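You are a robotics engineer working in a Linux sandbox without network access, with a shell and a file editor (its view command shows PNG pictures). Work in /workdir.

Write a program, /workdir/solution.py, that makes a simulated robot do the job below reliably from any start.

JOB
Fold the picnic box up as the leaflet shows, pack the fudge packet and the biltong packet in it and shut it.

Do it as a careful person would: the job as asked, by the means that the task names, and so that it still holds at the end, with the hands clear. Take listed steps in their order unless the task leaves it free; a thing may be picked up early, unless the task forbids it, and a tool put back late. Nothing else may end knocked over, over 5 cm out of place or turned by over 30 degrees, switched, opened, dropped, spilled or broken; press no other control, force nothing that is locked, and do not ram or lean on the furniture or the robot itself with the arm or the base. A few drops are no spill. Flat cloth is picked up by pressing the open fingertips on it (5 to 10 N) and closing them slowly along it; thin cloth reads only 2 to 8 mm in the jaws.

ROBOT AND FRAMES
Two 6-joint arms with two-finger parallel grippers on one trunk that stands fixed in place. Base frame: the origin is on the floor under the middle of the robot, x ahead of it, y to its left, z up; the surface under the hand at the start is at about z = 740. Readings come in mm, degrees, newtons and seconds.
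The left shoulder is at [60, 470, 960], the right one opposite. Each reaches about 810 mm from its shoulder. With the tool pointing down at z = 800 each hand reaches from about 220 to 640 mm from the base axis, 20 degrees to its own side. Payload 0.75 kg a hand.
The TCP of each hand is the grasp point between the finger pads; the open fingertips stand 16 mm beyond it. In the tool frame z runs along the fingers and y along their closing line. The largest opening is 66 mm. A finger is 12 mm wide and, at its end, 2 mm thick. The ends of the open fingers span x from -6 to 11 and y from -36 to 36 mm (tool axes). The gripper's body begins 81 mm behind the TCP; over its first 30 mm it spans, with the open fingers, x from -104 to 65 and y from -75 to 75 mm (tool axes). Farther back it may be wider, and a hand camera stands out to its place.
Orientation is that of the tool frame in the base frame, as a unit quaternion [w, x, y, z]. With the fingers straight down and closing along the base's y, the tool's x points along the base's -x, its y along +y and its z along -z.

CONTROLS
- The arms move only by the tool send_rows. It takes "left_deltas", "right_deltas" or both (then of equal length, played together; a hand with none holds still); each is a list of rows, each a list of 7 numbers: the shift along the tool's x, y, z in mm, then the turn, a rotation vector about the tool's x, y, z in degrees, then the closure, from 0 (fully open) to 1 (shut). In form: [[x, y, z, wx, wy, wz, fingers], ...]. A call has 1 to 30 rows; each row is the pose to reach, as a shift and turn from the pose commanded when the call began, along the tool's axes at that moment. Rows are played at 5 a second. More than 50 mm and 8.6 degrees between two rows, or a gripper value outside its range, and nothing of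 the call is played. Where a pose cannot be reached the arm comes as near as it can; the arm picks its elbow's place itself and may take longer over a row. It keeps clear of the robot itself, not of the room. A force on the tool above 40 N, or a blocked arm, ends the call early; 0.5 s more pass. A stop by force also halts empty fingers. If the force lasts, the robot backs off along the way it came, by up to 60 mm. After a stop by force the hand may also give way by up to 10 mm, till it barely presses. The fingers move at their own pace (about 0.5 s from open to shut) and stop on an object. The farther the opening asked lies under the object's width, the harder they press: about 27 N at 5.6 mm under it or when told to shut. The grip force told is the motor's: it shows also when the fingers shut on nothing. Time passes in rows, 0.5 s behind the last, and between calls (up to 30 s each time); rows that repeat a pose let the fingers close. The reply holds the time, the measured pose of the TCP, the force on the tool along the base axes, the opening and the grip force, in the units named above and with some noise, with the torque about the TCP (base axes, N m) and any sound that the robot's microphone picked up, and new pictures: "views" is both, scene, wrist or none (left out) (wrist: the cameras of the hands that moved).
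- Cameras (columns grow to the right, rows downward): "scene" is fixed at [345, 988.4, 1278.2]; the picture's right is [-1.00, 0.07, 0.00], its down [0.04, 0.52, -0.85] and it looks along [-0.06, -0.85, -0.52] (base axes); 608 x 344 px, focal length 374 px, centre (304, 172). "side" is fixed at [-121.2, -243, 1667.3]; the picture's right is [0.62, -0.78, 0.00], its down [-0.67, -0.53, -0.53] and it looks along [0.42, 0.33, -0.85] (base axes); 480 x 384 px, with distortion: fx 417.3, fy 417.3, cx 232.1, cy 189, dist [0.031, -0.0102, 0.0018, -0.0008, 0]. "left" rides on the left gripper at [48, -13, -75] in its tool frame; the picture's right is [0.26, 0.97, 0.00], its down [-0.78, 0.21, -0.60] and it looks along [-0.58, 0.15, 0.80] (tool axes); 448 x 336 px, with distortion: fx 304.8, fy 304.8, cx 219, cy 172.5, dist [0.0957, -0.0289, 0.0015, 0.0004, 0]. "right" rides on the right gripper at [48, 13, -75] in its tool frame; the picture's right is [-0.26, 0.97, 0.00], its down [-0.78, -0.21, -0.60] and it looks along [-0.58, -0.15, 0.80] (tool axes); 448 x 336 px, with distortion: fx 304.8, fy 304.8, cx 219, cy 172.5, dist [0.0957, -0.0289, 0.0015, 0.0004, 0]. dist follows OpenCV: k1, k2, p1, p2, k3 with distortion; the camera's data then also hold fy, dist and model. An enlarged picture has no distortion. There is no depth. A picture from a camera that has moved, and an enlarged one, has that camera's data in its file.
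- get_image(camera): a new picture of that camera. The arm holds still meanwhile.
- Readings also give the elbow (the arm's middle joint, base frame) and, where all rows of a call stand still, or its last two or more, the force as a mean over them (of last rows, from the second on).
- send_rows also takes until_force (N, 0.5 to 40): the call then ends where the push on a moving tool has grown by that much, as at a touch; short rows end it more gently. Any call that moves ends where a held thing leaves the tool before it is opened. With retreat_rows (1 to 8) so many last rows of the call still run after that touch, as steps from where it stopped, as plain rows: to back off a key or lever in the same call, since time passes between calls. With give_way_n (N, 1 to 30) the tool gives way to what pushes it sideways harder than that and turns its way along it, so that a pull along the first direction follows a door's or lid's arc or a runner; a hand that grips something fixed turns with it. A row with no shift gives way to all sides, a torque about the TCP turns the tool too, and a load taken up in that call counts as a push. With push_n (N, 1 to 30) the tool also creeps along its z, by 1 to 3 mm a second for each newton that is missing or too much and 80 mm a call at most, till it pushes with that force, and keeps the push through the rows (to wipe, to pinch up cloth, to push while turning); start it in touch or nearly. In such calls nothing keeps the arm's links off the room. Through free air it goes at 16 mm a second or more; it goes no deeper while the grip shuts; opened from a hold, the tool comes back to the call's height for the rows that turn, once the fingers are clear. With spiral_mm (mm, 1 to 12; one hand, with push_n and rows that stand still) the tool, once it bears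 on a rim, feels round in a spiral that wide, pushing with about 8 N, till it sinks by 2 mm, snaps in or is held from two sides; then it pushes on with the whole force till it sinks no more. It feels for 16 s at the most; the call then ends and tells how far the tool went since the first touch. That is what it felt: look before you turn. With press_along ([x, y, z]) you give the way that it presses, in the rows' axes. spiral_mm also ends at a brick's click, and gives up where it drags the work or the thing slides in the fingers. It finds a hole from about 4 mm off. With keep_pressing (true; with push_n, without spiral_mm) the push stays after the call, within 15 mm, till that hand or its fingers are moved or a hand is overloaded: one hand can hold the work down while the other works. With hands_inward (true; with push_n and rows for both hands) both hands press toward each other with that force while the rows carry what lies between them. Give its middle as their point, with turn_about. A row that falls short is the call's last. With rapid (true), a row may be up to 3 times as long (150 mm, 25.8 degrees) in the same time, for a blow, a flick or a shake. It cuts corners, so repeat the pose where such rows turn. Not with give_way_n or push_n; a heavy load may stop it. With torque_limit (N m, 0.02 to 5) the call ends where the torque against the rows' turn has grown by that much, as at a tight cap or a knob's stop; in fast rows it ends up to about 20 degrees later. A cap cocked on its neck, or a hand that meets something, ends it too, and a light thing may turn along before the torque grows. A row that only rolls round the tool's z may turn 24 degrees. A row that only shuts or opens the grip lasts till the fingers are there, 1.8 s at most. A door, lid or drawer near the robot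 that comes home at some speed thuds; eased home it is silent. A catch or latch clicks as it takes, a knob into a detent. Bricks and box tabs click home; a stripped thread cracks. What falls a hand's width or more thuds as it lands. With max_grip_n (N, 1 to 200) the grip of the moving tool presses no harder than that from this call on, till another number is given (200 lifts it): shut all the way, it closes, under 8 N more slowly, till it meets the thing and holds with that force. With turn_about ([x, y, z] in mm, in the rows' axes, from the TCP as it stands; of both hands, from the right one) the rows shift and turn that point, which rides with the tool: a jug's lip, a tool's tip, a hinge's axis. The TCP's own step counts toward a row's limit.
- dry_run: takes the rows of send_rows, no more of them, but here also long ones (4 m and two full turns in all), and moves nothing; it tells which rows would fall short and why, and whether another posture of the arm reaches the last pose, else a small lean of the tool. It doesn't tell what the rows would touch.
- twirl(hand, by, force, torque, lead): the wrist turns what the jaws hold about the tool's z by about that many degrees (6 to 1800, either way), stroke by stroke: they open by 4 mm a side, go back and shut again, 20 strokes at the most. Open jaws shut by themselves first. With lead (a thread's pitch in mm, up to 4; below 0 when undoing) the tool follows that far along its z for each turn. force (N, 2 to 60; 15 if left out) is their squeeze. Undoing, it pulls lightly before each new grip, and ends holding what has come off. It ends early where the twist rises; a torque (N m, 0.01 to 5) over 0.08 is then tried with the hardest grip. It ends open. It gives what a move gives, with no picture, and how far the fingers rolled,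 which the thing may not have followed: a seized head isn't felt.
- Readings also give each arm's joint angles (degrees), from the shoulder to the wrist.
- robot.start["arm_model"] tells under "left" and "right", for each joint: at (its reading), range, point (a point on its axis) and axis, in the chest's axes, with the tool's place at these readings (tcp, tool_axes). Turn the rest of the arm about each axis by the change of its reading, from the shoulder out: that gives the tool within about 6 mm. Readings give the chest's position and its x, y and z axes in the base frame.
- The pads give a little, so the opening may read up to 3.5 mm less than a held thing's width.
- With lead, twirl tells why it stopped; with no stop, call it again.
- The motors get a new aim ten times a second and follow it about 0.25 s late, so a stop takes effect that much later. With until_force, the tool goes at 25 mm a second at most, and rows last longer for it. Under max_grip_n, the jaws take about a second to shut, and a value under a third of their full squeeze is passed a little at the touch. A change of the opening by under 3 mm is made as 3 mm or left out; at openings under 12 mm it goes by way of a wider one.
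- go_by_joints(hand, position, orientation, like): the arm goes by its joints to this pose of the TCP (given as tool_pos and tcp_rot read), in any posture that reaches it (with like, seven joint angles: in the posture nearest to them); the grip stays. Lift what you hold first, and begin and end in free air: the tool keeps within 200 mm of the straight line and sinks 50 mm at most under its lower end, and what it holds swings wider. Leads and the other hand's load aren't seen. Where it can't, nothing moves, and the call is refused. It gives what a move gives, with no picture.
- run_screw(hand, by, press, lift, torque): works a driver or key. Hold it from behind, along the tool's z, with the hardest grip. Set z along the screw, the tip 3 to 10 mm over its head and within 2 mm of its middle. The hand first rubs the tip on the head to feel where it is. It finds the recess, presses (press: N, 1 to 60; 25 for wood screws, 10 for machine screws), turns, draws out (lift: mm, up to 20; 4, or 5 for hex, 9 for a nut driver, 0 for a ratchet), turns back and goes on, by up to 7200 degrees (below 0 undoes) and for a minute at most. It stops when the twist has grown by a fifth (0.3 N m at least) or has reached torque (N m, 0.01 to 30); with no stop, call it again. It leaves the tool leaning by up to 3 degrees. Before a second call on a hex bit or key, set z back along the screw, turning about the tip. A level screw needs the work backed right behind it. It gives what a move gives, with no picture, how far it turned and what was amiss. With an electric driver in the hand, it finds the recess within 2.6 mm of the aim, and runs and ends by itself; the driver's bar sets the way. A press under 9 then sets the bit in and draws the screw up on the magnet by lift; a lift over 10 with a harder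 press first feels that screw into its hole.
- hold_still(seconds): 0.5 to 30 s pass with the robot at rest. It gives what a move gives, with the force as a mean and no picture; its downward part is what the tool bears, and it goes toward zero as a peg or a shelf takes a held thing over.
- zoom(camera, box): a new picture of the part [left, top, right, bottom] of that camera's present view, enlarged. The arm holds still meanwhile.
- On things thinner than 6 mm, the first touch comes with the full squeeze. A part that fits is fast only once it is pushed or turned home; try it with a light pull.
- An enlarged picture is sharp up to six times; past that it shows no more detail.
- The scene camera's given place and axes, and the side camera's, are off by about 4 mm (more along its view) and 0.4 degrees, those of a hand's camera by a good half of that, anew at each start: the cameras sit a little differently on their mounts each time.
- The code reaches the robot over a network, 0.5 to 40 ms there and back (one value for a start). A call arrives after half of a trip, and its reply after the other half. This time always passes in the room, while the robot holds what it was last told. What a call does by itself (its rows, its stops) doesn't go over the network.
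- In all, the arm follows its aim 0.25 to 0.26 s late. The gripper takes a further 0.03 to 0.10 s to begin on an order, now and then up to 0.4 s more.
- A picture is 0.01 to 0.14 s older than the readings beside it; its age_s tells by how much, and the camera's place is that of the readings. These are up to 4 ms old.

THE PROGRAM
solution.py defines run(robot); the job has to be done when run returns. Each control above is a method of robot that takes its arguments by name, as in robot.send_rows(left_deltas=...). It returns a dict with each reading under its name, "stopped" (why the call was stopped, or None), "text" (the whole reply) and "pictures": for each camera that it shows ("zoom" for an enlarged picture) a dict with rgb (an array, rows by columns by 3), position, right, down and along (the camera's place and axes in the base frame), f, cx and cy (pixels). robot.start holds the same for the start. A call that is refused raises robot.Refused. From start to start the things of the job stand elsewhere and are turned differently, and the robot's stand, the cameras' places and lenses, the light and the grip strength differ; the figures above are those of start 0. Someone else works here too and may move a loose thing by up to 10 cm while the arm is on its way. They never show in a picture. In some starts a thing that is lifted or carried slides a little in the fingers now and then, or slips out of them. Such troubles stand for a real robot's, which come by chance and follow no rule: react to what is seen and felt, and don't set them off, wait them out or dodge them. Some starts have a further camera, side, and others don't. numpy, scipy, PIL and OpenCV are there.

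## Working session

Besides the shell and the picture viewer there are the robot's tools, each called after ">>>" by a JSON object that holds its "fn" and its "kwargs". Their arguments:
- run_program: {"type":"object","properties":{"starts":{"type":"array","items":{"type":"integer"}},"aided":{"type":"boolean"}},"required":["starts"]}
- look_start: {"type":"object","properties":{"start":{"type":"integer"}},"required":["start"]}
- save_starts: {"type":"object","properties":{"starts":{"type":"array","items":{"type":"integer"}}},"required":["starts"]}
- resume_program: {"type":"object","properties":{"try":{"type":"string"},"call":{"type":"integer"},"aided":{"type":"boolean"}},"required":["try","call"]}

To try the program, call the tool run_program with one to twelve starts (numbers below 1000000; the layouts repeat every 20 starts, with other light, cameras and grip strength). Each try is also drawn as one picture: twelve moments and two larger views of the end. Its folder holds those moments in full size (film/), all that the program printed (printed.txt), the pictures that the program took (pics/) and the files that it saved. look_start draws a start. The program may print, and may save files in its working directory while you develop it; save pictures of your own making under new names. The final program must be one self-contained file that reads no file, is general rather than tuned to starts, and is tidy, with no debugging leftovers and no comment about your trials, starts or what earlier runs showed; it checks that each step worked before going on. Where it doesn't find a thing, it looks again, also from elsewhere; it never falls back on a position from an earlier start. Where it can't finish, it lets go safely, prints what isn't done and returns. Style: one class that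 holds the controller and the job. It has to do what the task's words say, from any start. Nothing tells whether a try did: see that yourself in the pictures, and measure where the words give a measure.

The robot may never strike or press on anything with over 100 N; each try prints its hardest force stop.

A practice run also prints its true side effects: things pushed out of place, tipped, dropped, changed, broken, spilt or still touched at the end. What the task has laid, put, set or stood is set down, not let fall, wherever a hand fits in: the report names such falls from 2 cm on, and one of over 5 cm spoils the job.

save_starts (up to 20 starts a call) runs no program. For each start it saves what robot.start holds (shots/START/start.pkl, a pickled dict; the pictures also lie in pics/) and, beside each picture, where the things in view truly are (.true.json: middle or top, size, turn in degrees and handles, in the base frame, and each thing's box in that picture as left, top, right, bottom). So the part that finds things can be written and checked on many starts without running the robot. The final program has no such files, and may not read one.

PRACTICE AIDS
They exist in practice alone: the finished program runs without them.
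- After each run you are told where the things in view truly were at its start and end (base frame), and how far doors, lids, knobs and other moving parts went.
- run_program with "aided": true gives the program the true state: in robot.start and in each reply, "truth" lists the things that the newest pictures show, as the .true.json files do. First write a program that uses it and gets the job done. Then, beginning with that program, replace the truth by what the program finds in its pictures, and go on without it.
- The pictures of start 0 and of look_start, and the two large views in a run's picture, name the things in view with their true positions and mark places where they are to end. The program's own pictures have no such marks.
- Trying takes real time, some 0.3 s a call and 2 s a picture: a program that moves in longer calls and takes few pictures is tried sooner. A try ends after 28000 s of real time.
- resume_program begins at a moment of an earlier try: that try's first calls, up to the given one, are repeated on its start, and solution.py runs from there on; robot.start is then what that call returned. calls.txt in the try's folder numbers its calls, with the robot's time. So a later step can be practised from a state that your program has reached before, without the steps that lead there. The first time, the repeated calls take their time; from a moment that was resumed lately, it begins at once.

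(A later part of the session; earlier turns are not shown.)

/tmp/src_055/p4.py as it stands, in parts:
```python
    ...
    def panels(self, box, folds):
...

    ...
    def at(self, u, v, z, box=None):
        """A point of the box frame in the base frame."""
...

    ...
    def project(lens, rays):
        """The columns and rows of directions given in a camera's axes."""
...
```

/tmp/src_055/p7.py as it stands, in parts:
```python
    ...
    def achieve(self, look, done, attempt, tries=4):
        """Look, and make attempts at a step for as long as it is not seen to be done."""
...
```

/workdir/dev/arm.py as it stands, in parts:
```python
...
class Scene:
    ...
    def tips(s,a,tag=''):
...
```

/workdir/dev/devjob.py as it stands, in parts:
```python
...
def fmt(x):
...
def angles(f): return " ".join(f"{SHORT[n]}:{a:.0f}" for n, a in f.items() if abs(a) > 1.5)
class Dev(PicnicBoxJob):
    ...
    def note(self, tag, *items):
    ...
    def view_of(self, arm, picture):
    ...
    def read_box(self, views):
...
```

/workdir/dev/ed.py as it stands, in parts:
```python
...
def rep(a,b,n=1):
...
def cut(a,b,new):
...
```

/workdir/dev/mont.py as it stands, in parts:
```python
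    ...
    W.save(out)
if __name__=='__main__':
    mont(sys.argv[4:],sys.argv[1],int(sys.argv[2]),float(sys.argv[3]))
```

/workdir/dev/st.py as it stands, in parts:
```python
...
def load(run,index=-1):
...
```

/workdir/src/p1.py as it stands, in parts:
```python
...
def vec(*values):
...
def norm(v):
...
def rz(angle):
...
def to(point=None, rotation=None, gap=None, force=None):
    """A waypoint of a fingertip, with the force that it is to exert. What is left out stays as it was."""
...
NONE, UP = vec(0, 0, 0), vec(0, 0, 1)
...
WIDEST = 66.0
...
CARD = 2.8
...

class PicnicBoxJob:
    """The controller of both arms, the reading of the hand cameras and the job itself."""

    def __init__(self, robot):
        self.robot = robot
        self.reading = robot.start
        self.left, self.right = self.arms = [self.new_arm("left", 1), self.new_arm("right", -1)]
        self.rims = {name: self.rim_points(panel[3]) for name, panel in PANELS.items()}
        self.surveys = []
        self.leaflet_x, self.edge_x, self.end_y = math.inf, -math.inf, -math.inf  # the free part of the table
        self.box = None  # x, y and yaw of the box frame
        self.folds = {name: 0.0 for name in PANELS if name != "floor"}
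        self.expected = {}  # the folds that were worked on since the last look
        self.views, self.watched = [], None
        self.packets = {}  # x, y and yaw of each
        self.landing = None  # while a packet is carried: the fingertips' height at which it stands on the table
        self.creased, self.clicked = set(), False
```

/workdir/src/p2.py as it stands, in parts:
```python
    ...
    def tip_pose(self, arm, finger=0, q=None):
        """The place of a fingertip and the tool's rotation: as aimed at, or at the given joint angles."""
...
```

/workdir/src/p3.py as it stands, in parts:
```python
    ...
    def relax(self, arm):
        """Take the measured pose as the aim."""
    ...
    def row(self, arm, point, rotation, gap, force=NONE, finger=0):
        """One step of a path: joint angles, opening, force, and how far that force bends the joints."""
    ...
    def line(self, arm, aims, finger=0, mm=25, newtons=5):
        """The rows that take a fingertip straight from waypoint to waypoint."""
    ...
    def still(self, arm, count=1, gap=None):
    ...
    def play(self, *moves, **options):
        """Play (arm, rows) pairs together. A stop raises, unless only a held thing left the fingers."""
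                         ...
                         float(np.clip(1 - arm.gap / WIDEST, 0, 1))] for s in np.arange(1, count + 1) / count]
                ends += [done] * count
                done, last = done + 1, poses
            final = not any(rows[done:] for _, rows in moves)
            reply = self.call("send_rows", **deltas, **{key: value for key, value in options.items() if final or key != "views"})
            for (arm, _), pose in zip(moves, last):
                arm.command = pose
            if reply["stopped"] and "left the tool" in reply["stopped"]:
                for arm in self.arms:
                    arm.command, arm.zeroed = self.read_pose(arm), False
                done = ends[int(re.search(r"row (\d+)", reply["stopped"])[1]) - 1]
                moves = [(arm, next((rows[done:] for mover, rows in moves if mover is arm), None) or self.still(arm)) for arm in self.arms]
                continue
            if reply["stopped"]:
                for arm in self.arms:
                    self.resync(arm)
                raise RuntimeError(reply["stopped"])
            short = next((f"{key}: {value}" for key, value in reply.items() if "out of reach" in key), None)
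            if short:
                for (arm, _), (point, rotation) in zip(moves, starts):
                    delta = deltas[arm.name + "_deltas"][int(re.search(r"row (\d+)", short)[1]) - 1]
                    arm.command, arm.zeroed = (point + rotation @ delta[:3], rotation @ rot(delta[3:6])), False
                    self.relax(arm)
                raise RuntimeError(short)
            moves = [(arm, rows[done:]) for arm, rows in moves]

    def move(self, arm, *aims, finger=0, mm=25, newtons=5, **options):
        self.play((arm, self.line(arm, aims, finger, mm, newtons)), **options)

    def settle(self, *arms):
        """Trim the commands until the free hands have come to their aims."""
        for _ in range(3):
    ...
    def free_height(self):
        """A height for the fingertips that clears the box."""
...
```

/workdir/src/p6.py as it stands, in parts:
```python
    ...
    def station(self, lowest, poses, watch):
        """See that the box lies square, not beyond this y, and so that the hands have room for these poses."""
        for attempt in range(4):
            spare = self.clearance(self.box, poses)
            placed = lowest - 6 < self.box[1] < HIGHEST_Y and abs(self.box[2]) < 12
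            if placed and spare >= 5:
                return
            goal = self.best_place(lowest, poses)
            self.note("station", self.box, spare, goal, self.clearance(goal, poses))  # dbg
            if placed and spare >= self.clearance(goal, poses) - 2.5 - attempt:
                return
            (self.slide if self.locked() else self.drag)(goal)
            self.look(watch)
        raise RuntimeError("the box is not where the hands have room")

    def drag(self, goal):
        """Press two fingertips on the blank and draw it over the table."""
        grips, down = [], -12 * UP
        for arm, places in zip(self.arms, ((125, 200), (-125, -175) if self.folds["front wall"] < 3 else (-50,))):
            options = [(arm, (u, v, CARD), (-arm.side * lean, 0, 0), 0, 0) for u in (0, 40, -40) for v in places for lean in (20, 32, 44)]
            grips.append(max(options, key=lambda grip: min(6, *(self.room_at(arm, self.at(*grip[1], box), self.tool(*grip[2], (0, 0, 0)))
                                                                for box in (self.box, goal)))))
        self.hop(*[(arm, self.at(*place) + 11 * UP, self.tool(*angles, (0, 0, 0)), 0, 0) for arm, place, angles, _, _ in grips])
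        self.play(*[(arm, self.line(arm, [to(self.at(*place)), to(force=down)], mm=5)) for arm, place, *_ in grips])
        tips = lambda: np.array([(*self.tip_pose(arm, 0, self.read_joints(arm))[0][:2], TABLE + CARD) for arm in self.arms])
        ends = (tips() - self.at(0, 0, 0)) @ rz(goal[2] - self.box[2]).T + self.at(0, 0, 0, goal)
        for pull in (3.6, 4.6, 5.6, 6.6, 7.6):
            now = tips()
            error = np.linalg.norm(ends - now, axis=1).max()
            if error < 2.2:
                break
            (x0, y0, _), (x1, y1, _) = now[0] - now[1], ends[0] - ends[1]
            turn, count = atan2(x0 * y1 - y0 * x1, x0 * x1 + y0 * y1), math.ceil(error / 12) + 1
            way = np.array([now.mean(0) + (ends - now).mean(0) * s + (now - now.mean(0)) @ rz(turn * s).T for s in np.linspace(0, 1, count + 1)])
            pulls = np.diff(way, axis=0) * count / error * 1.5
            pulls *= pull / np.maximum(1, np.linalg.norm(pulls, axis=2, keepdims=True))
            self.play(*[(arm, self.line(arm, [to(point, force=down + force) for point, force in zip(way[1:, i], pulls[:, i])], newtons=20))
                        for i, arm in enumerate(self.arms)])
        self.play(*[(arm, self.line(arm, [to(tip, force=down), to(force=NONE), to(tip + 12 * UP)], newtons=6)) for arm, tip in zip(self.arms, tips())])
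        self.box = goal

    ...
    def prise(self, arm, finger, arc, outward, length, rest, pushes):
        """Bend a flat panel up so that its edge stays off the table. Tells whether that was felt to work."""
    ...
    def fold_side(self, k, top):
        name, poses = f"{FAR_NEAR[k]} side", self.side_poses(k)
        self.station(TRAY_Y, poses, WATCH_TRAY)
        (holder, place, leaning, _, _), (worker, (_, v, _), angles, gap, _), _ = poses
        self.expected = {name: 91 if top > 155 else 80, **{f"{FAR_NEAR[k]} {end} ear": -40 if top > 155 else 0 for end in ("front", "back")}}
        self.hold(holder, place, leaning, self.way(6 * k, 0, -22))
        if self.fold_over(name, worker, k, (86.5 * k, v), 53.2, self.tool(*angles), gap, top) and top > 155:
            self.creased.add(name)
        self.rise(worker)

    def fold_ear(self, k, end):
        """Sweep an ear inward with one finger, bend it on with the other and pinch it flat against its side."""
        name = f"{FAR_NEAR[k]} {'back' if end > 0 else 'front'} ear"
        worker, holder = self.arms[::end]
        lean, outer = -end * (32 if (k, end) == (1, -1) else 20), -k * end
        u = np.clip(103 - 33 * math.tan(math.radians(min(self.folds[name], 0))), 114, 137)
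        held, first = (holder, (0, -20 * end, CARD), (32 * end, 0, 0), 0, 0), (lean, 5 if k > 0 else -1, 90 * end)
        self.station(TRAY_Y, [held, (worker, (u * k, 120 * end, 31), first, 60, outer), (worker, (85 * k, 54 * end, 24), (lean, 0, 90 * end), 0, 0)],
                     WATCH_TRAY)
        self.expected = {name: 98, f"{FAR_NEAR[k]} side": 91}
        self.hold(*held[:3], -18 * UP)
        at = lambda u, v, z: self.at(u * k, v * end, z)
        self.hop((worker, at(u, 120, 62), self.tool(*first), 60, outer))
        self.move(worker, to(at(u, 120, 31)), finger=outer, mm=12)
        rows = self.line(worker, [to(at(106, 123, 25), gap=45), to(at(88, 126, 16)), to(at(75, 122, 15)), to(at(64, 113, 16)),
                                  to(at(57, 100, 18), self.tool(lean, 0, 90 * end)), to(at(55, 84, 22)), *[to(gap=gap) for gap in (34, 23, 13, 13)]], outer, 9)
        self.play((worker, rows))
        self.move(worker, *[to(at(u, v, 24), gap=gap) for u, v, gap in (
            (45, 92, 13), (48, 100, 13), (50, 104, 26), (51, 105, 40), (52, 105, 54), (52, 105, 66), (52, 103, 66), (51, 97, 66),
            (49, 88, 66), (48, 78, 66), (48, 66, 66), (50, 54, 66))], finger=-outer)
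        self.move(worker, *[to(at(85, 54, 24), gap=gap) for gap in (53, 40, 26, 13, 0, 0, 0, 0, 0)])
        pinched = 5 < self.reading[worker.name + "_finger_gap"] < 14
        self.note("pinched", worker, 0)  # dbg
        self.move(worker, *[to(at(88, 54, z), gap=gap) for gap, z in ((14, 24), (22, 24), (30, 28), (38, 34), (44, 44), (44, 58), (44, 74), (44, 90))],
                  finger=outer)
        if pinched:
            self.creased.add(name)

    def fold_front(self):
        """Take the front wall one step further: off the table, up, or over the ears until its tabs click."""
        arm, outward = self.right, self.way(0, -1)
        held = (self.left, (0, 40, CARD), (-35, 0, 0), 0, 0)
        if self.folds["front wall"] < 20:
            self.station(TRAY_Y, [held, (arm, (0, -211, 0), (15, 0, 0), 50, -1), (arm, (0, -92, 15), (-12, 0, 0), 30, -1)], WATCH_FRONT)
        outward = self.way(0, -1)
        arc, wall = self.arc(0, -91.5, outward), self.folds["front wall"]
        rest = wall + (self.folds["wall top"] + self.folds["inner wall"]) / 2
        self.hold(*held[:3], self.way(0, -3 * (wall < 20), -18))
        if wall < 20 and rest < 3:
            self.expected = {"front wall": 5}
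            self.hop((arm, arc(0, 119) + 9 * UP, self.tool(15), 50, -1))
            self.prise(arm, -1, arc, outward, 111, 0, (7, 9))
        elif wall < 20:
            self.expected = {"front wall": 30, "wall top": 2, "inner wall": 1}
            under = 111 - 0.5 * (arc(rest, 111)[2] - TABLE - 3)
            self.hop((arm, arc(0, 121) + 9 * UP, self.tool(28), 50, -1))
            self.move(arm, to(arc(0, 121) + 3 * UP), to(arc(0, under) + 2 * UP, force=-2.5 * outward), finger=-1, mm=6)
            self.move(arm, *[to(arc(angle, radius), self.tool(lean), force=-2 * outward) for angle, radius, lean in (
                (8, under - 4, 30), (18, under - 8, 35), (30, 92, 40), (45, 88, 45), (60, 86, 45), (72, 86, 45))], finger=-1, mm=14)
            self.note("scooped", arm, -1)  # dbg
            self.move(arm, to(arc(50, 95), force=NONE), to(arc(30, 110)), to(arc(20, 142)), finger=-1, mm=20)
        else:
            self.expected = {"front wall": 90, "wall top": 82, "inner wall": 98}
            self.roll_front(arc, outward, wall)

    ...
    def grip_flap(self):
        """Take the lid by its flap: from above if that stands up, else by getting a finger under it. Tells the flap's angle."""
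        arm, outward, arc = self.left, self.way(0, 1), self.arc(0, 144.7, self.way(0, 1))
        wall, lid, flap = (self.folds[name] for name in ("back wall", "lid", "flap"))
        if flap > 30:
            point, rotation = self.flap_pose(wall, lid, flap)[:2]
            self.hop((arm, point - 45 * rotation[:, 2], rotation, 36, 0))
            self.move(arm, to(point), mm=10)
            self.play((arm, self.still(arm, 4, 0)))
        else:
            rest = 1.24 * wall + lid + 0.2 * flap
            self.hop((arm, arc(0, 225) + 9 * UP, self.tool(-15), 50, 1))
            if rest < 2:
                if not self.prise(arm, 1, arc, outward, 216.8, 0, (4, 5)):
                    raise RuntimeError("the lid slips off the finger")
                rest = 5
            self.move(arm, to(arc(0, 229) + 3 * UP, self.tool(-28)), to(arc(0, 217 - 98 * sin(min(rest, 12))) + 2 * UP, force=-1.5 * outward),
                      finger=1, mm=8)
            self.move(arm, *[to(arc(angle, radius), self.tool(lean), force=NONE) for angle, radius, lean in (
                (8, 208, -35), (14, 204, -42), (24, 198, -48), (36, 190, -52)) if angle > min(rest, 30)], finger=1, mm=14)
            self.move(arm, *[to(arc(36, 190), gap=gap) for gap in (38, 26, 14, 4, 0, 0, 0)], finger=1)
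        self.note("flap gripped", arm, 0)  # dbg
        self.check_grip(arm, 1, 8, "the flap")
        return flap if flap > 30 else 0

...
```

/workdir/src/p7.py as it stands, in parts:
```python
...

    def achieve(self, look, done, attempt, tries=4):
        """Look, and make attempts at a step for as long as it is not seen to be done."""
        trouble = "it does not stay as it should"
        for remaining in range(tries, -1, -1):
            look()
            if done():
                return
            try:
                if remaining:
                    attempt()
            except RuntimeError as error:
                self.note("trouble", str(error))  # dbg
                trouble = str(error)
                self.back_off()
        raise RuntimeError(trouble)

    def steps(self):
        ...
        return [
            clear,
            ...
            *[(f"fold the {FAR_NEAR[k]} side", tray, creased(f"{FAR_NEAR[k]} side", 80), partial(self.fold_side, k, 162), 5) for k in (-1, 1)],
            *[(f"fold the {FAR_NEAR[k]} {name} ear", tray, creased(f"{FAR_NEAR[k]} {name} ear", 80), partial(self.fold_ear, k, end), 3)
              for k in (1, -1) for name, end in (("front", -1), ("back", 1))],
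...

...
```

```bash
cd /workdir; cat dev/ed.py dev/st.py dev/shots.py dev/br dev/l2; du -sh runs/055_start0; nproc; free -g | head -2
```

```text
import glob
def rep(a,b,n=1):
    hits=[(f,open(f).read()) for f in sorted(glob.glob('/workdir/src/p?.py'))+['/workdir/dev/devjob.py']]
    c=sum(s.count(a) for f,s in hits); assert c==n,(c,a)
    for f,s in hits:
        if a in s: open(f,'w').write(s.replace(a,b))
def cut(a,b,new):
    "replace from a up to (not including) b"
    hits=[(f,s) for f in sorted(glob.glob('/workdir/src/p?.py'))+['/workdir/dev/devjob.py'] for s in [open(f).read()] if a in s]; assert len(hits)==1 and hits[0][1].count(a)==1,a
    f,s=hits[0]; i=s.index(a); j=s.index(b,i+1) if b else len(s); open(f,'w').write(s[:i]+new+s[j:])
# load a logged state into a Dev job (offline)
import sys,pickle,numpy as np
from importlib.machinery import SourceFileLoader
np.set_printoptions(precision=1,suppress=True,linewidth=200)
def load(run,index=-1):
    G={'OUT':'/dev/null','__name__':'job'}
    exec(compile(SourceFileLoader('b','/workdir/dev/build').load_module().source(True),'job','exec'),G)
    log=pickle.load(open(run if run.endswith('.pkl') else f'/workdir/runs/{run}/log.pkl','rb'))
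    st=[e for e in log if e['kind']=='state']; G['RESUME']=st[index]['state']
    class R: start={}; Refused=Exception
    return G,G['Dev'](R()),log
import sys,pickle,numpy as np,cv2
# shots.py RUN:N[,N] ... -> dev/m.png
ims=[]
for a in sys.argv[1:]:
    run,ns=a.split(':'); log=pickle.load(open(f'/workdir/runs/{run}/log.pkl','rb'))
    for n in ns.split(','):
        kind='view' if n[0]=='v' else 'shot'; n=int(n.lstrip('v'))
        es=[e for e in log if e['kind']==kind]; d=min(abs(e['n']-n) for e in es)
        for e in [e for e in es if abs(e['n']-n)==d][:2]:
            im=cv2.imdecode(e['jpg'],1) if kind=='shot' else cv2.imdecode(e['png'],1)[...,::-1]
            im=cv2.resize(im,(520,380)); cv2.putText(im,f"{run} {e['n']} {e.get('tag',e.get('arm'))}",(5,18),0,.55,(0,255,255),2); ims.append(im)
c=min(3,len(ims)); ims+=[ims[0]*0]*(-len(ims)%c)
cv2.imwrite('/workdir/dev/m.png',np.vstack([np.hstack(ims[i:i+c]) for i in range(0,len(ims),c)]))
#!/usr/bin/env python3
# br FILE... : brief view of out.txt: per step time, troubles
import sys,re,os
for f in sys.argv[1:]:
    p=f if os.path.isfile(f) else f'/workdir/runs/{f}/out.txt' if os.path.isdir(f'/workdir/runs/{f}') else f'/tmp/l/{f}.txt'
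    out=[]; i=-1; st=0
    for l in open(p):
        l=l.rstrip(); m=re.match(r'\[(\d+)\]',l); n=m[1] if m else ''
        if ' STEP ' in l: i+=1; out.append(f'{"".join(w[0] for w in l.split("STEP ")[1].split(" |")[0].split())}@{n}')
        elif ' stroke ' in l: out.append("'" if float(re.search(r'gf ([\d.]+)',l)[1])>.7 else '.')
        elif ' station ' in l: out.append('s')
        elif ' guard ' in l: out.append('g') if out[-1]!='g' else 0
        elif 'look BAD' in l or 'look FAILED' in l or 'look False' in l: out.append(f'<{l.split()[2]}@{n}>')
        elif 'TROUBLE' in l or 'GAVE UP' in l or 'STOP' in l: out.append('\n   !'+re.sub(r't=\d+ |, approached as far as the arm can','',l.split(' |')[0])[:150]+'\n   ')
        elif l.startswith(('END','Trace','  File','near')) or 'Error' in l or 's real' in l: out.append('\n   '+l[:260])
    print(f+':',' '.join(out).replace("' ","'").replace('. ','.'))
#!/usr/bin/env python3
# l2 TAG 'Sim2 args' [NAME=VALUE...] [resume TAG INDEX] : whole job on the replica
import os; os.environ['OMP_NUM_THREADS']=os.environ['OPENBLAS_NUM_THREADS']='1'
import sys,time,pickle; sys.path.insert(0,'/workdir/dev')
from sim2 import *
from importlib.machinery import SourceFileLoader
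cv2.setNumThreads(1); os.makedirs('/tmp/l',exist_ok=True)
tag=sys.argv[1]; a=sys.argv[3:]; G={'OUT':f'/tmp/l/{tag}.txt','LOG':f'/tmp/l/{tag}.pkl','__name__':'job'}
src=SourceFileLoader('b','/workdir/dev/build').load_module().source(True); open(f'/tmp/l/{tag}.py','w').write(src); exec(compile(src,f'/tmp/l/{tag}.py','exec'),G)
if 'resume' in a:
    i=a.index('resume'); e=next(e for e in pickle.load(open(f'/tmp/l/{a[i+1]}.pkl','rb')) if e['kind']=='state' and e['index']==int(a[i+2])); G['RESUME']=e['state']; rb=pickle.load(open(f'/tmp/l/{a[i+1]}.{a[i+2]}.sim','rb')); rb.film=[]; rb.hits={}; rb.near={}; del a[i:i+3]
else: rb=eval(f'Sim2({sys.argv[2]})')
G['rb']=rb
for x in a: exec(x,G)
note=G['Dev'].note
def note2(self,t,*items):
    if t=='step': pickle.dump(rb,open(f'/tmp/l/{tag}.{self.done}.sim','wb'))
    note(self,t,*items)
G['Dev'].note=note2
t0=time.time(); J=G['run'](rb)
J.say(f'{time.time()-t0:.0f}s real, {rb.d.time:.0f}s sim, peak {rb.peak:.0f}',{'|'.join(k):float(v) for k,v in rb.hits.items() if any(w in k[0]+k[1] for w in ('rail','mount','cam','wrist','fore','upper','shelf','leaflet')) or ('finger' in k[0] and 'finger' in k[1] and k[0][0]!=k[1][0]) or ('packet' in k[0]+k[1] and 'table' not in k)}); J.say('near',getattr(rb,'near',0)); rb.save(6,f'/tmp/l/{tag}.png')
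61M	runs/055_start0
2
               total        used        free      shared  buff/cache   available
Mem:               3           0           3           0           0           3
```

```bash
cd /workdir; grep -h "look" runs/055_start*/out.txt | awk '{print $3}' | sort | uniq -c; for r in 0 1 8 2 17 19 5 7 12 13 15 3; do echo "== $r"; grep -E "look (BAD|FAILED)" runs/055_start$r/out.txt | cut -c1-210 | head -14; done
```

```text
     17 BAD
     50 FAILED
    344 ok
== 0
[63] look FAILED [315.6 199.2 -6.4] err [0.0 0.0 0.0]  | true 
[64] look FAILED [315.6 199.2 -6.4] err [0.0 0.0 0.0]  | true 
[65] look FAILED [315.6 199.2 -6.4] err [0.0 0.0 0.0]  | true 
[75] look FAILED [295.0 112.0 9.0] err [-8.8 -19.2 5.1]  | true 
[76] look FAILED [295.0 112.0 9.0] err [-8.8 -19.2 5.1]  | true 
[77] look FAILED [295.0 112.0 9.0] err [-8.8 -19.2 5.1]  | true 
[85] look FAILED [295.0 112.0 9.0] err [-3.8 -4.2 2.0]  | true 
[86] look FAILED [295.0 112.0 9.0] err [-3.8 -4.2 2.0]  | true 
[87] look FAILED [295.0 112.0 9.0] err [-3.8 -4.2 2.0]  | true 
[91] look FAILED [298.7 116.5 6.7] err [0.0 0.0 0.0]  | true 
[92] look FAILED [298.7 116.5 6.7] err [0.0 0.0 0.0]  | true 
[93] look FAILED [298.7 116.5 6.7] err [0.0 0.0 0.0]  | true 
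[121] look FAILED [298.7 116.5 6.7] err [-0.0 -1.0 -0.3]  | true fs:80
[122] look FAILED [298.7 116.5 6.7] err [-0.0 -1.0 -0.3]  | true fs:80
== 1
[70] look FAILED [277.8 183.6 18.4] err [0.0 0.0 0.0]  | true 
[71] look FAILED [277.8 183.6 18.4] err [0.0 0.0 0.0]  | true 
[72] look FAILED [277.8 183.6 18.4] err [0.0 0.0 0.0]  | true 
[86] look FAILED [292.0 117.0 9.0] err [-2.7 -4.6 -1.0]  | true 
[87] look FAILED [292.0 117.0 9.0] err [-2.7 -4.6 -1.0]  | true 
[88] look FAILED [292.0 117.0 9.0] err [-2.7 -4.6 -1.0]  | true 
[92] look FAILED [294.7 121.2 9.8] err [0.0 0.0 0.0]  | true 
[93] look FAILED [294.7 121.2 9.8] err [0.0 0.0 0.0]  | true 
[94] look FAILED [294.7 121.2 9.8] err [0.0 0.0 0.0]  | true 
[121] look FAILED [294.7 121.2 9.8] err [-0.0 -1.0 0.0]  | true fs:80
[122] look FAILED [294.7 121.2 9.8] err [-0.0 -1.0 0.0]  | true fs:80
[123] look FAILED [294.7 121.2 9.8] err [-0.0 -1.0 0.0]  | true fs:80
[198] look BAD [366.7 107.5 6.4] err [-1.0 0.6 0.4] ns:-7 nbe:-13 nfe:-20 | true fs:80 ns:22
== 8
[60] look FAILED [297.2 111.2 5.7] err [1.8 -0.1 -0.9]  | true fs:80
[61] look FAILED [297.2 111.2 5.7] err [1.8 -0.1 -0.9]  | true fs:80
[455] look BAD [327.5 50.7 -0.6] err [1.0 -0.7 -0.3] fbe:-3 nbe:7 ffe:9 nfe:11 fw:13 | true fs:90 ns:91 fbe:101 nbe:93 ffe:90 nfe:90 fw:90 wt:80 iw:100
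[506] look FAILED [290.0 -82.0 4.0] err [-9.9 1.7 5.1]  | true fs:90 ns:91 fbe:101 nbe:93 ffe:90 nfe:90 fw:90 wt:80 iw:99 bw:11 l:10 fl:65
[507] look FAILED [290.0 -82.0 4.0] err [-9.9 1.7 5.1]  | true fs:90 ns:91 fbe:101 nbe:93 ffe:90 nfe:90 fw:90 wt:80 iw:99 bw:11 l:10 fl:65
[536] look FAILED [300.2 -84.8 -1.1] err [0.3 -2.2 -0.0]  | true fs:90 ns:91 fbe:101 nbe:93 ffe:90 nfe:90 fw:90 wt:80 iw:99 bw:9 l:8 fwg:96 fl:65
[537] look FAILED [300.2 -84.8 -1.1] err [0.3 -2.2 -0.0]  | true fs:90 ns:91 fbe:101 nbe:93 ffe:90 nfe:90 fw:90 wt:80 iw:99 bw:9 l:8 fwg:96 fl:65
[538] look FAILED [300.2 -84.8 -1.1] err [0.3 -2.2 -0.3]  | true fs:90 ns:91 fbe:101 nbe:93 ffe:90 nfe:90 fw:90 wt:80 iw:99 bw:9 l:8 fwg:96 fl:65
== 2
[140] look BAD [392.9 88.8 2.2] err [-0.5 0.6 0.5] fbe:6 nfe:-22 | true fs:79
[209] look BAD [391.8 87.9 4.3] err [-0.6 0.6 0.1] ns:-6 fbe:5 nbe:-32 nfe:-14 | true fs:79 ns:18
[441] look FAILED [322.0 42.0 -3.0] err [5.7 4.5 -3.1]  | true fs:90 ns:87 fbe:93 nbe:92 ffe:101 nfe:101 fw:11
[457] look FAILED [317.0 37.2 0.4] err [-0.2 0.7 0.3]  | true fs:90 ns:87 fbe:93 nbe:92 ffe:101 nfe:101 fw:30
[487] look FAILED [317.2 35.7 0.4] err [-3.1 -2.8 -0.0]  | true fs:91 ns:91 fbe:93 nbe:92 ffe:90 nfe:90 fw:90 wt:80 iw:99
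== 17
[115] look BAD [439.7 81.0 4.3] err [-0.4 -0.7 -0.5] ns:42 nbe:-9 | true fs:78
[347] look FAILED [354.5 36.3 2.4] err [-2.0 1.3 -0.5]  | true fs:92 ns:88 fbe:101 nbe:101 ffe:95 nfe:101 fw:10
[362] look FAILED [353.0 42.0 0.0] err [-0.5 4.0 -2.3]  | true fs:92 ns:88 fbe:101 nbe:101 ffe:95 nfe:101 fw:10
[380] look FAILED [352.1 36.7 1.7] err [-1.4 -1.3 -0.6]  | true fs:92 ns:88 fbe:101 nbe:101 ffe:95 nfe:101 fw:29 wt:2
[406] look FAILED [352.4 37.0 1.9] err [-0.1 1.0 -0.7]  | true fs:91 ns:90 fbe:101 nbe:101 ffe:90 nfe:90 fw:90 wt:80 iw:99
[454] look FAILED [350.0 -82.0 0.0] err [-0.4 2.0 -0.1]  | true fs:91 ns:90 fbe:101 nbe:101 ffe:90 nfe:90 fw:90 wt:80 iw:99 bw:12 l:8 fl:66
== 19
[399] look FAILED [334.1 38.7 -2.9] err [-1.9 -1.1 -0.3]  | true fs:91 ns:90 fbe:93 nbe:102 ffe:90 nfe:90 fw:90 wt:80 iw:99
[400] look BAD [335.5 39.1 -2.5] err [-0.6 -0.7 0.1] fbe:5 ffe:9 nfe:9 fw:35 | true fs:91 ns:90 fbe:93 nbe:102 ffe:90 nfe:90 fw:90 wt:80 iw:99
== 5
[216] look BAD [384.9 96.7 3.5] err [-0.2 -0.5 -0.1] ns:-4 nbe:-18 nfe:-23 | true fs:80 ns:24
[510] look BAD [329.3 44.8 0.6] err [0.6 -0.7 -0.2] fbe:-3 nbe:9 ffe:9 nfe:11 fw:13 | true fs:90 ns:90 fbe:101 nbe:92 ffe:90 nfe:90 fw:90 wt:80 iw:99
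[540] look BAD [328.9 42.9 1.0] err [1.2 -1.6 -0.1] fbe:-3 nbe:9 ffe:9 nfe:11 fl:-41 | true fs:90 ns:90 fbe:101 nbe:92 ffe:90 nfe:90 fw:90 wt:80 iw:99 bw:14 l:10 fl:66
[557] look FAILED [304.0 -82.0 8.0] err [-9.8 -0.6 5.3]  | true fs:90 ns:90 fbe:101 nbe:92 ffe:90 nfe:90 fw:90 wt:80 iw:99 bw:12 l:8 fl:66
[588] look FAILED [313.6 -83.2 2.3] err [-0.2 -1.9 -0.4]  | true fs:90 ns:90 fbe:101 nbe:92 ffe:90 nfe:90 fw:90 wt:80 iw:99 bw:11 l:6 fwg:97 fl:66
[589] look FAILED [313.6 -83.2 2.3] err [-0.2 -1.9 -0.4]  | true fs:90 ns:90 fbe:101 nbe:92 ffe:90 nfe:90 fw:90 wt:80 iw:99 bw:11 l:6 fwg:97 fl:66
== 7
[146] look BAD [382.2 98.4 3.5] err [0.3 1.3 0.1] ns:51 nbe:-3 nfe:-10 | true fs:80
[445] look FAILED [290.0 -82.0 1.0] err [-8.7 0.3 3.5]  | true fs:91 ns:90 fbe:101 nbe:101 ffe:90 nfe:90 fw:90 wt:80 iw:99 bw:13 l:9 fl:65
[470] look FAILED [298.2 -83.5 -2.3] err [-0.5 -2.2 0.2]  | true fs:91 ns:90 fbe:101 nbe:101 ffe:90 nfe:90 fw:90 wt:80 iw:99 bw:10 l:7 fwg:95 fl:65
[471] look FAILED [298.2 -83.5 -2.3] err [-0.5 -2.2 0.2]  | true fs:91 ns:90 fbe:101 nbe:101 ffe:90 nfe:90 fw:90 wt:80 iw:99 bw:10 l:7 fwg:95 fl:65
[472] look FAILED [298.2 -83.5 -2.3] err [-0.5 -2.2 0.4]  | true fs:91 ns:90 fbe:101 nbe:101 ffe:90 nfe:90 fw:90 wt:80 iw:99 bw:10 l:7 fwg:95 fl:65
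[611] look BAD [363.7 -47.7 -0.5] err [-0.9 1.3 0.2] fs:-4 fw:-3 bw:16 | true fs:90 ns:90 fbe:101 nbe:101 ffe:90 nfe:90 fw:90 wt:81 iw:98 bw:89 l:92 fwg:95 nwg:94 fl:88
== 12
[364] look BAD [337.3 38.4 -1.7] err [0.2 -2.0 -0.1] fbe:-3 nbe:3 ffe:9 nfe:10 fl:-40 | true fs:91 ns:91 fbe:101 nbe:97 ffe:90 nfe:90 fw:90 wt:80 iw:99 bw:12 l:12 fl:65
[546] look BAD [367.7 -48.9 0.3] err [-1.3 -1.1 0.3] nbe:4 ffe:9 nfe:10 bw:16 | true fs:91 ns:91 fbe:99 nbe:97 ffe:90 nfe:90 fw:90 wt:81 iw:98 bw:88 l:90 fwg:96 nwg:95 fl:89
== 13
[120] look BAD [390.4 83.6 4.2] err [-0.5 0.3 0.2] ns:52 fbe:5 nbe:-3 nfe:-10 | true fs:78
[624] look BAD [364.0 -49.2 0.1] err [-1.0 0.7 0.8] fs:-3 fbe:-3 ffe:9 nfe:10 fw:3 bw:12 | true fs:91 ns:91 fbe:101 nbe:101 ffe:90 nfe:90 fw:90 wt:81 iw:98 bw:88 l:92 fwg:93 nwg:92 fl:88
== 15
[159] look BAD [389.5 79.3 1.5] err [-0.2 0.1 0.2] ns:-5 nbe:-28 nfe:-17 | true fs:79 ns:22
[591] look BAD [366.4 -48.9 0.5] err [-1.2 0.1 0.1] fbe:-3 ffe:9 nfe:12 bw:15 | true fs:91 ns:91 fbe:101 nbe:101 ffe:90 nfe:90 fw:90 wt:82 iw:97 bw:89 l:92 fwg:96 nwg:97 fl:88
== 3
```

```bash
cd /workdir; cat > /tmp/e1.py <<'EOF'
import sys; sys.path.insert(0,'/workdir/dev')
from ed import *
cut('''        ends = (tips() - self.at(0, 0, 0)) @ rz(goal''','''        self.play(*[(arm, self.line(arm, [to(tip, force=down), to(force=NONE)''','''        start, shift = tips() - self.at(0, 0, 0), goal - self.box
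        count = math.ceil(max(norm(shift[:2]), 3 * abs(shift[2])) / 12) + 1
        way = np.array([start @ rz(shift[2] * s).T + self.at(0, 0, 0, self.box + shift * s) for s in np.linspace(0, 1, count + 1)])
        pulls = np.diff(way, axis=0)
        pulls *= 2.2 / max(np.linalg.norm(pulls, axis=2).max(), 1)
        self.play(*[(arm, self.line(arm, [to(point, force=down + pull) for point, pull in zip(way[1:, i], pulls[:, i])]) + [])
                    for i, arm in enumerate(self.arms)])
        for _ in range(4):
            misses = way[-1] - tips()
            if np.linalg.norm(misses, axis=1).max() < 1.8:
                break
            self.play(*[(arm, self.line(arm, [to(self.tip_pose(arm)[0] + np.clip(miss, -10, 10))], mm=5)) for arm, miss in zip(self.arms, misses)])
        self.note("dragged", np.linalg.norm(way[-1] - tips(), axis=1))  # dbg
''')
rep(') + [])\n',')) \n'.replace(' ',''))
rep('placed = lowest - 6 < self.box[1]','placed = lowest - 6 - 2 * attempt < self.box[1]')
rep('self.prise(arm, -1, arc, outward, 111, 0, (7, 9))','self.prise(arm, -1, arc, outward, 111, 0, (10, 11))')
rep('216.8, 0, (4, 5))','216.8, 0, (5, 6))')
rep('''        self.move(worker, *[to(at(85, 54, 24), gap=gap) for gap in (53, 40, 26, 13, 0, 0, 0, 0, 0)])
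''','''        self.play((worker, self.line(worker, [to(at(85, 54, 24), gap=gap) for gap in (53, 40, 26, 17, 10, 0, 0, 0, 0, 0)])),
                  (holder, self.line(holder, [to(force=-7 * UP)])))
''')
rep('partial(self.fold_ear, k, end), 3)','partial(self.fold_ear, k, end), 4)')
cut('''        for arm in self.arms:
            self.relax(arm)
            point, rotation = self.tip_pose(arm)
            carrying''','''    def achieve(''','''        for arm in self.arms:
            self.relax(arm)
        for step in [partial(self.let_go, arm) for arm in self.arms] + [partial(self.rise, arm) for arm in self.arms]:
            for _ in range(2):
                try:
                    step()
                    break
                except RuntimeError as error:
                    self.note("trouble", "backing off: " + str(error))  # dbg
                    for arm in self.arms:
                        self.relax(arm)
        self.landing = None

    def let_go(self, arm):
        point, rotation = self.tip_pose(arm)
        carrying = arm is self.right and self.landing and self.reading["right_finger_gap"] > 35
        if carrying or point[2] < self.free_height() - 8:
            arm.gap = self.reading[arm.name + "_finger_gap"] - 6 * bool(carrying)
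            self.move(arm, to(vec(*point[:2], self.landing + CARD) if carrying else point + 3 * UP), mm=6)
            self.play((arm, self.still(arm, 2, min(WIDEST, self.reading[arm.name + "_finger_gap"] + 14))))
            self.move(arm, to(self.tip_pose(arm)[0] - 30 * rotation[:, 2]), mm=10, max_grip_n=200)

''')
EOF
python3 /tmp/e1.py; sed -n '/def drag/,/def slide/p' src/p6.py; grep -n "packet is not between" -B12 -A6 runs/055_start12/out.txt | cut -c1-230 | tail -22
```

```text
    def drag(self, goal):
        """Press two fingertips on the blank and draw it over the table."""
        grips, down = [], -12 * UP
        for arm, places in zip(self.arms, ((125, 200), (-125, -175) if self.folds["front wall"] < 3 else (-50,))):
            options = [(arm, (u, v, CARD), (-arm.side * lean, 0, 0), 0, 0) for u in (0, 40, -40) for v in places for lean in (20, 32, 44)]
            grips.append(max(options, key=lambda grip: min(6, *(self.room_at(arm, self.at(*grip[1], box), self.tool(*grip[2], (0, 0, 0)))
                                                                for box in (self.box, goal)))))
        self.hop(*[(arm, self.at(*place) + 11 * UP, self.tool(*angles, (0, 0, 0)), 0, 0) for arm, place, angles, _, _ in grips])
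        self.play(*[(arm, self.line(arm, [to(self.at(*place)), to(force=down)], mm=5)) for arm, place, *_ in grips])
        tips = lambda: np.array([(*self.tip_pose(arm, 0, self.read_joints(arm))[0][:2], TABLE + CARD) for arm in self.arms])
        start, shift = tips() - self.at(0, 0, 0), goal - self.box
        count = math.ceil(max(norm(shift[:2]), 3 * abs(shift[2])) / 12) + 1
        way = np.array([start @ rz(shift[2] * s).T + self.at(0, 0, 0, self.box + shift * s) for s in np.linspace(0, 1, count + 1)])
        pulls = np.diff(way, axis=0)
        pulls *= 2.2 / max(np.linalg.norm(pulls, axis=2).max(), 1)
        self.play(*[(arm, self.line(arm, [to(point, force=down + pull) for point, pull in zip(way[1:, i], pulls[:, i])]))
                    for i, arm in enumerate(self.arms)])
        for _ in range(4):
            misses = way[-1] - tips()
            if np.linalg.norm(misses, axis=1).max() < 1.8:
                break
            self.play(*[(arm, self.line(arm, [to(self.tip_pose(arm)[0] + np.clip(miss, -10, 10))], mm=5)) for arm, miss in zip(self.arms, misses)])
        self.note("dragged", np.linalg.norm(way[-1] - tips(), axis=1))  # dbg
        self.play(*[(arm, self.line(arm, [to(tip, force=down), to(force=NONE), to(tip + 12 * UP)], newtons=6)) for arm, tip in zip(self.arms, tips())])
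        self.box = goal

    def slide(self, goal):
233-[446] look ok [367.7 -82.4 0.2] err [-1.2 0.4 -0.3] fbe:-3 nbe:3 ffe:9 nfe:10 bw:3 l:-4 | true fs:91 ns:91 fbe:101 nbe:97 ffe:90 nfe:90 fw:90 wt:81 iw:98 bw:8 l:6 fwg:96 nwg:95 fl:65
234-[446] t=807 station [367.7 -82.4 0.2] 21.3 [367.0 -45.0 0.0] 22.0 | fs:91 ns:91 fbe:101 nbe:97 ffe:90 nfe:90 fw:90 wt:81 iw:98 bw:8 l:6 fwg:96 nwg:95 fl:65 [1.2 -0.4 0.3]
235-[447] t=811 missing 0.0
236-[448] t=812 missing 0.0
237-      moved picnic box [373.0, -86.0, 742.0] 1.0 -> [371.0, -50.0, 742.0] 0.0 tilt 0
238-[456] t=825 fit 0 ([369.4 -44.7 -0.1] 152 0.0 [0.5 0.8 0.2])
239-[456] look ok [369.4 -44.7 -0.1] err [0.4 0.0 -0.1] fbe:-3 nbe:4 ffe:9 nfe:10 bw:3 l:-4 | true fs:91 ns:91 fbe:101 nbe:97 ffe:90 nfe:90 fw:90 wt:81 iw:98 bw:8 l:6 fwg:96 nwg:95 fl:65
240-[457] t=829 missing 0.0
241-[458] t=830 missing 0.0
242-[460] t=832 packet biltong [418.5 -256.1 -3.0] 5573.5 ERR [-1.2 0.7 0.0] z 751.0 tilt 0
243-      moved biltong packet [424.0, -258.0, 751.0] 177.0 -> [490.0, -309.0, 751.0] 176.0 tilt 0
244-[466] t=842 gripped R + [48.8 -210.9 5.2] - [48.8 -210.9 5.2] err [-1.0 0.4 -0.8] F [-1.6 -0.4 1.9] gap 0.0 gf 0.1 | fs:91 ns:91 fbe:101 nbe:97 ffe:90 nfe:90 fw:90 wt:81 iw:98 bw:8 l:6 fwg:96 nwg:95 fl:65 [-0.4 -0.0 0.1]
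245:[467] t=842 TROUBLE the biltong packet is not between the fingers | fs:91 ns:91 fbe:101 nbe:97 ffe:90 nfe:90 fw:90 wt:81 iw:98 bw:8 l:6 fwg:96 nwg:95 fl:65 [-0.4 -0.0 0.1]
246-[472] t=850 packet biltong [484.3 -309.1 -4.4] 3206.5 ERR [-2.3 -1.3 -0.3] z 751.0 tilt 0
247-[473] t=852 fit 0 ([368.9 -43.7 -0.1] 151 0.0 [0.5 0.8 0.2])
248-[473] look ok [368.9 -43.7 -0.1] err [-0.0 1.0 -0.0] fbe:-3 nbe:4 ffe:9 nfe:10 bw:3 l:-4 fl:3 | true fs:91 ns:91 fbe:101 nbe:97 ffe:90 nfe:90 fw:90 wt:81 iw:98 bw:8 l:6 fwg:96 nwg:95 fl:65
249-[474] t=856 missing 0.0
250-[475] t=857 missing 0.0
251-[477] t=859 packet biltong [484.4 -308.0 -4.4] 5269.4 ERR [-2.2 -0.1 -0.3] z 751.0 tilt 0
```

```bash
cd /workdir; cat > dev/vl.py <<'EOF'
#!/usr/bin/env python3
"""vl.py eval RUN... : replay all looks;  vl.py show RUN:N ... : picture of the views with the true model"""
import os; os.environ['OMP_NUM_THREADS']=os.environ['OPENBLAS_NUM_THREADS']='1'
import sys,pickle,time,glob,numpy as np,cv2
sys.path.insert(0,'/workdir/dev'); import st
from types import SimpleNamespace as NS
cv2.setNumThreads(1)
def views_of(G,J,log,idx):
    out=[]
    for i in idx:
        e=log[i]; arm=J.left if e['arm']=='left' else J.right; arm.fix=e['fix']; arm.mount=e['mount']; arm.green=e['green']
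        J.read_joints=lambda a,q=e['q']: q
        pic=dict(e['lens'],rgb=cv2.imdecode(e['png'],1)); J.leaflet_x,J.edge_x,J.end_y=e['table']; J.packets=dict(e['packets'])
        v=G['PicnicBoxJob'].view_of(J,arm,pic); v.rgb=pic['rgb']; v.index=i; out.append(v)
    return out
def prime(G,J,e):
    J.box,J.folds,J.expected,J.clicked,J.creased=e['box'].copy(),dict(e['folds']),dict(e['expected']),e['clicked'],set(e['creased'])
    if 'hook' in globals(): hook(G,J,e)
def overlay(G,J,v,box,folds,im,col):
    for P in J.panels(box,folds):
        P=np.concatenate([np.linspace(a,b,6) for a,b in zip(P,np.roll(P,-1,0))]); r=(P-v.eye)@v.axes
        if (r[:,2]>10).all(): cv2.polylines(im,[np.round(np.stack(J.project(v.lens,r),1)*8).astype(np.int32)],True,col,1,cv2.LINE_AA,3)
def classes(v):
    im=np.zeros(v.rgb.shape,np.uint8)
    for n,c in dict(table=(0,130,0),card=(60,150,220),white=(255,255,255),ground=(0,0,150),fudge=(0,255,255),biltong=(200,0,200)).items(): im[v.colours[n]>0]=c
    return im
def evalrun(run):
    G,J,log=st.load(run); out=[]
    for k,e in enumerate(log):
        if e['kind']!='look' or 'true' not in e or (ONLY and not any(o in e['step'] for o in ONLY)): continue
        V=views_of(G,J,log,e['views']); prime(G,J,e); notes=[]; J.note=lambda *a: notes.append(a)
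        t=time.time(); ok=G['PicnicBoxJob'].read_box(J,V); box,folds=e['true']
        out.append(dict(run=run,n=e['n'],step=e['step'],nv=len(V),ok=ok,err=J.box-box,d={n:J.folds[n]-folds[n] for n in folds},true=folds,notes=notes,t=time.time()-t,exp=e['expected'],prior=e['box']-box))
    return out
ONLY=[a[1:] for a in sys.argv if a[0]=='+']
def report(R):
    G=st.load(R[0]['run'])[0]; fmt,angles=G['fmt'],G['angles']; nb=nf=0
    for r in R:
        e,d=r['err'],r['d']; bad=r['ok'] and (np.hypot(*e[:2])>4 or abs(e[2])>1.5 or max(abs(x)-6*('ear' in n) for n,x in d.items())>8)
        nb+=bad; nf+=not r['ok']
        if bad or not r['ok']: print(r['run'][-12:].replace('_start',':'),r['n'],f"v{r['nv']}",r['step'][-14:],'BAD '+fmt(e)+' '+angles({n:x for n,x in d.items() if abs(x)>5}) if bad else 'FAIL '+' '.join(fmt(a[2][1:]) if a[2] else 'none' for a in r['notes'] if a[0]=='fit')[:100])
    E=np.array([r['err'] for r in R if r['ok']]); print(len(R),'looks, bad',nb,'failed',nf,'rms',np.sqrt((E**2).mean(0)).round(2),'max',abs(E).max(0),f"{np.mean([r['t'] for r in R]):.2f}s")
if __name__=='__main__':
    args=[a for a in sys.argv[2:] if a[0]!='+']
    if sys.argv[1]=='eval':
        from multiprocessing import Pool
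        runs=[os.path.basename(p) for a in args for p in sorted(glob.glob(f'/workdir/runs/{a}'))]
        R=sum(Pool(2).map(evalrun,runs,1),[]); pickle.dump(R,open('/tmp/vl.pkl','wb')); report(R)
    else:
        rows=[]
        for a in args:
            run,ns=a.split(':'); G,J,log=st.load(run)
            for n in ns.split(','):
                e=min((e for e in log if e['kind']=='look'),key=lambda e:abs(e['n']-int(n))); V=views_of(G,J,log,e['views']); prime(G,J,e); J.note=lambda *a: print(*map(G['fmt'],a))
                ok=G['PicnicBoxJob'].read_box(J,V); print(run,e['n'],ok,G['angles'](e['expected']),'| got',J.box,G['angles'](J.folds),'| true',e.get('true',[0])[0],G['angles'](e['true'][1]) if 'true' in e else ''); row=[]
                for v in V[-2:]:
                    for im in (v.rgb[...,::-1].copy(),classes(v)):
                        if len(row)%2:
                            if 'true' in e: overlay(G,J,v,*e['true'],im,(255,255,0))
                            if ok: overlay(G,J,v,J.box,J.folds,im,(255,0,0))
                        row.append(im)
                rows.append(np.hstack(row))
        cv2.imwrite('/workdir/dev/m.png',np.vstack(rows))
EOF
chmod +x dev/vl.py; dev/vl.py show 055_start0:63,91 055_start1:70 055_start8:536
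```

```text
fit 0 ([315.2 199.5 -6.4] 146 1530.0 [0.2 0.3 0.1])
fit 24 ([315.2 199.5 -6.4] 146 1530.0 [0.2 0.3 0.1])
fit 180 ([315.2 199.5 -6.4] 146 1530.0 [0.2 0.3 0.1])
055_start0 63 False  | got [315.6 199.2  -6.4]  | true [315.6 199.2  -6.4] 
fit 0 ([298.5 117.0 6.7] 78 1917.0 [0.3 0.3 0.1])
fit 24 ([298.5 117.0 6.7] 78 1912.5 [0.3 0.3 0.1])
fit 180 ([298.5 117.0 6.7] 78 1917.0 [0.3 0.3 0.1])
055_start0 91 False  | got [298.7 116.5   6.7]  | true [298.7 116.5   6.7] 
fit 0 ([277.4 183.6 18.4] 91 490.5 [0.2 0.3 0.1])
fit 24 ([277.4 183.6 18.4] 91 486.0 [0.2 0.3 0.1])
fit 180 ([277.4 183.6 18.4] 91 490.5 [0.2 0.3 0.1])
055_start1 70 False  | got [277.8 183.6  18.4]  | true [277.8 183.6  18.4] 
fit 0 ([299.4 -83.8 -1.4] 119 936.0 [0.5 0.9 0.1])
fit 24 ([299.6 -83.5 -1.3] 124 900.0 [0.5 0.8 0.1])
fit 180 ([299.9 -82.1 -1.3] 121 882.0 [0.5 0.7 0.1])
055_start8 536 False fwg:95 l:2 | got [300.2 -84.8  -1.1] fs:89 ns:91 fbe:98 nbe:99 ffe:98 nfe:100 fw:90 wt:83 iw:98 bw:12 l:8 fl:65 | true [299.9 -82.7  -1.1] fs:90 ns:91 fbe:101 nbe:93 ffe:90 nfe:90 fw:90 wt:80 iw:99 bw:9 l:8 fwg:96 fl:65
```

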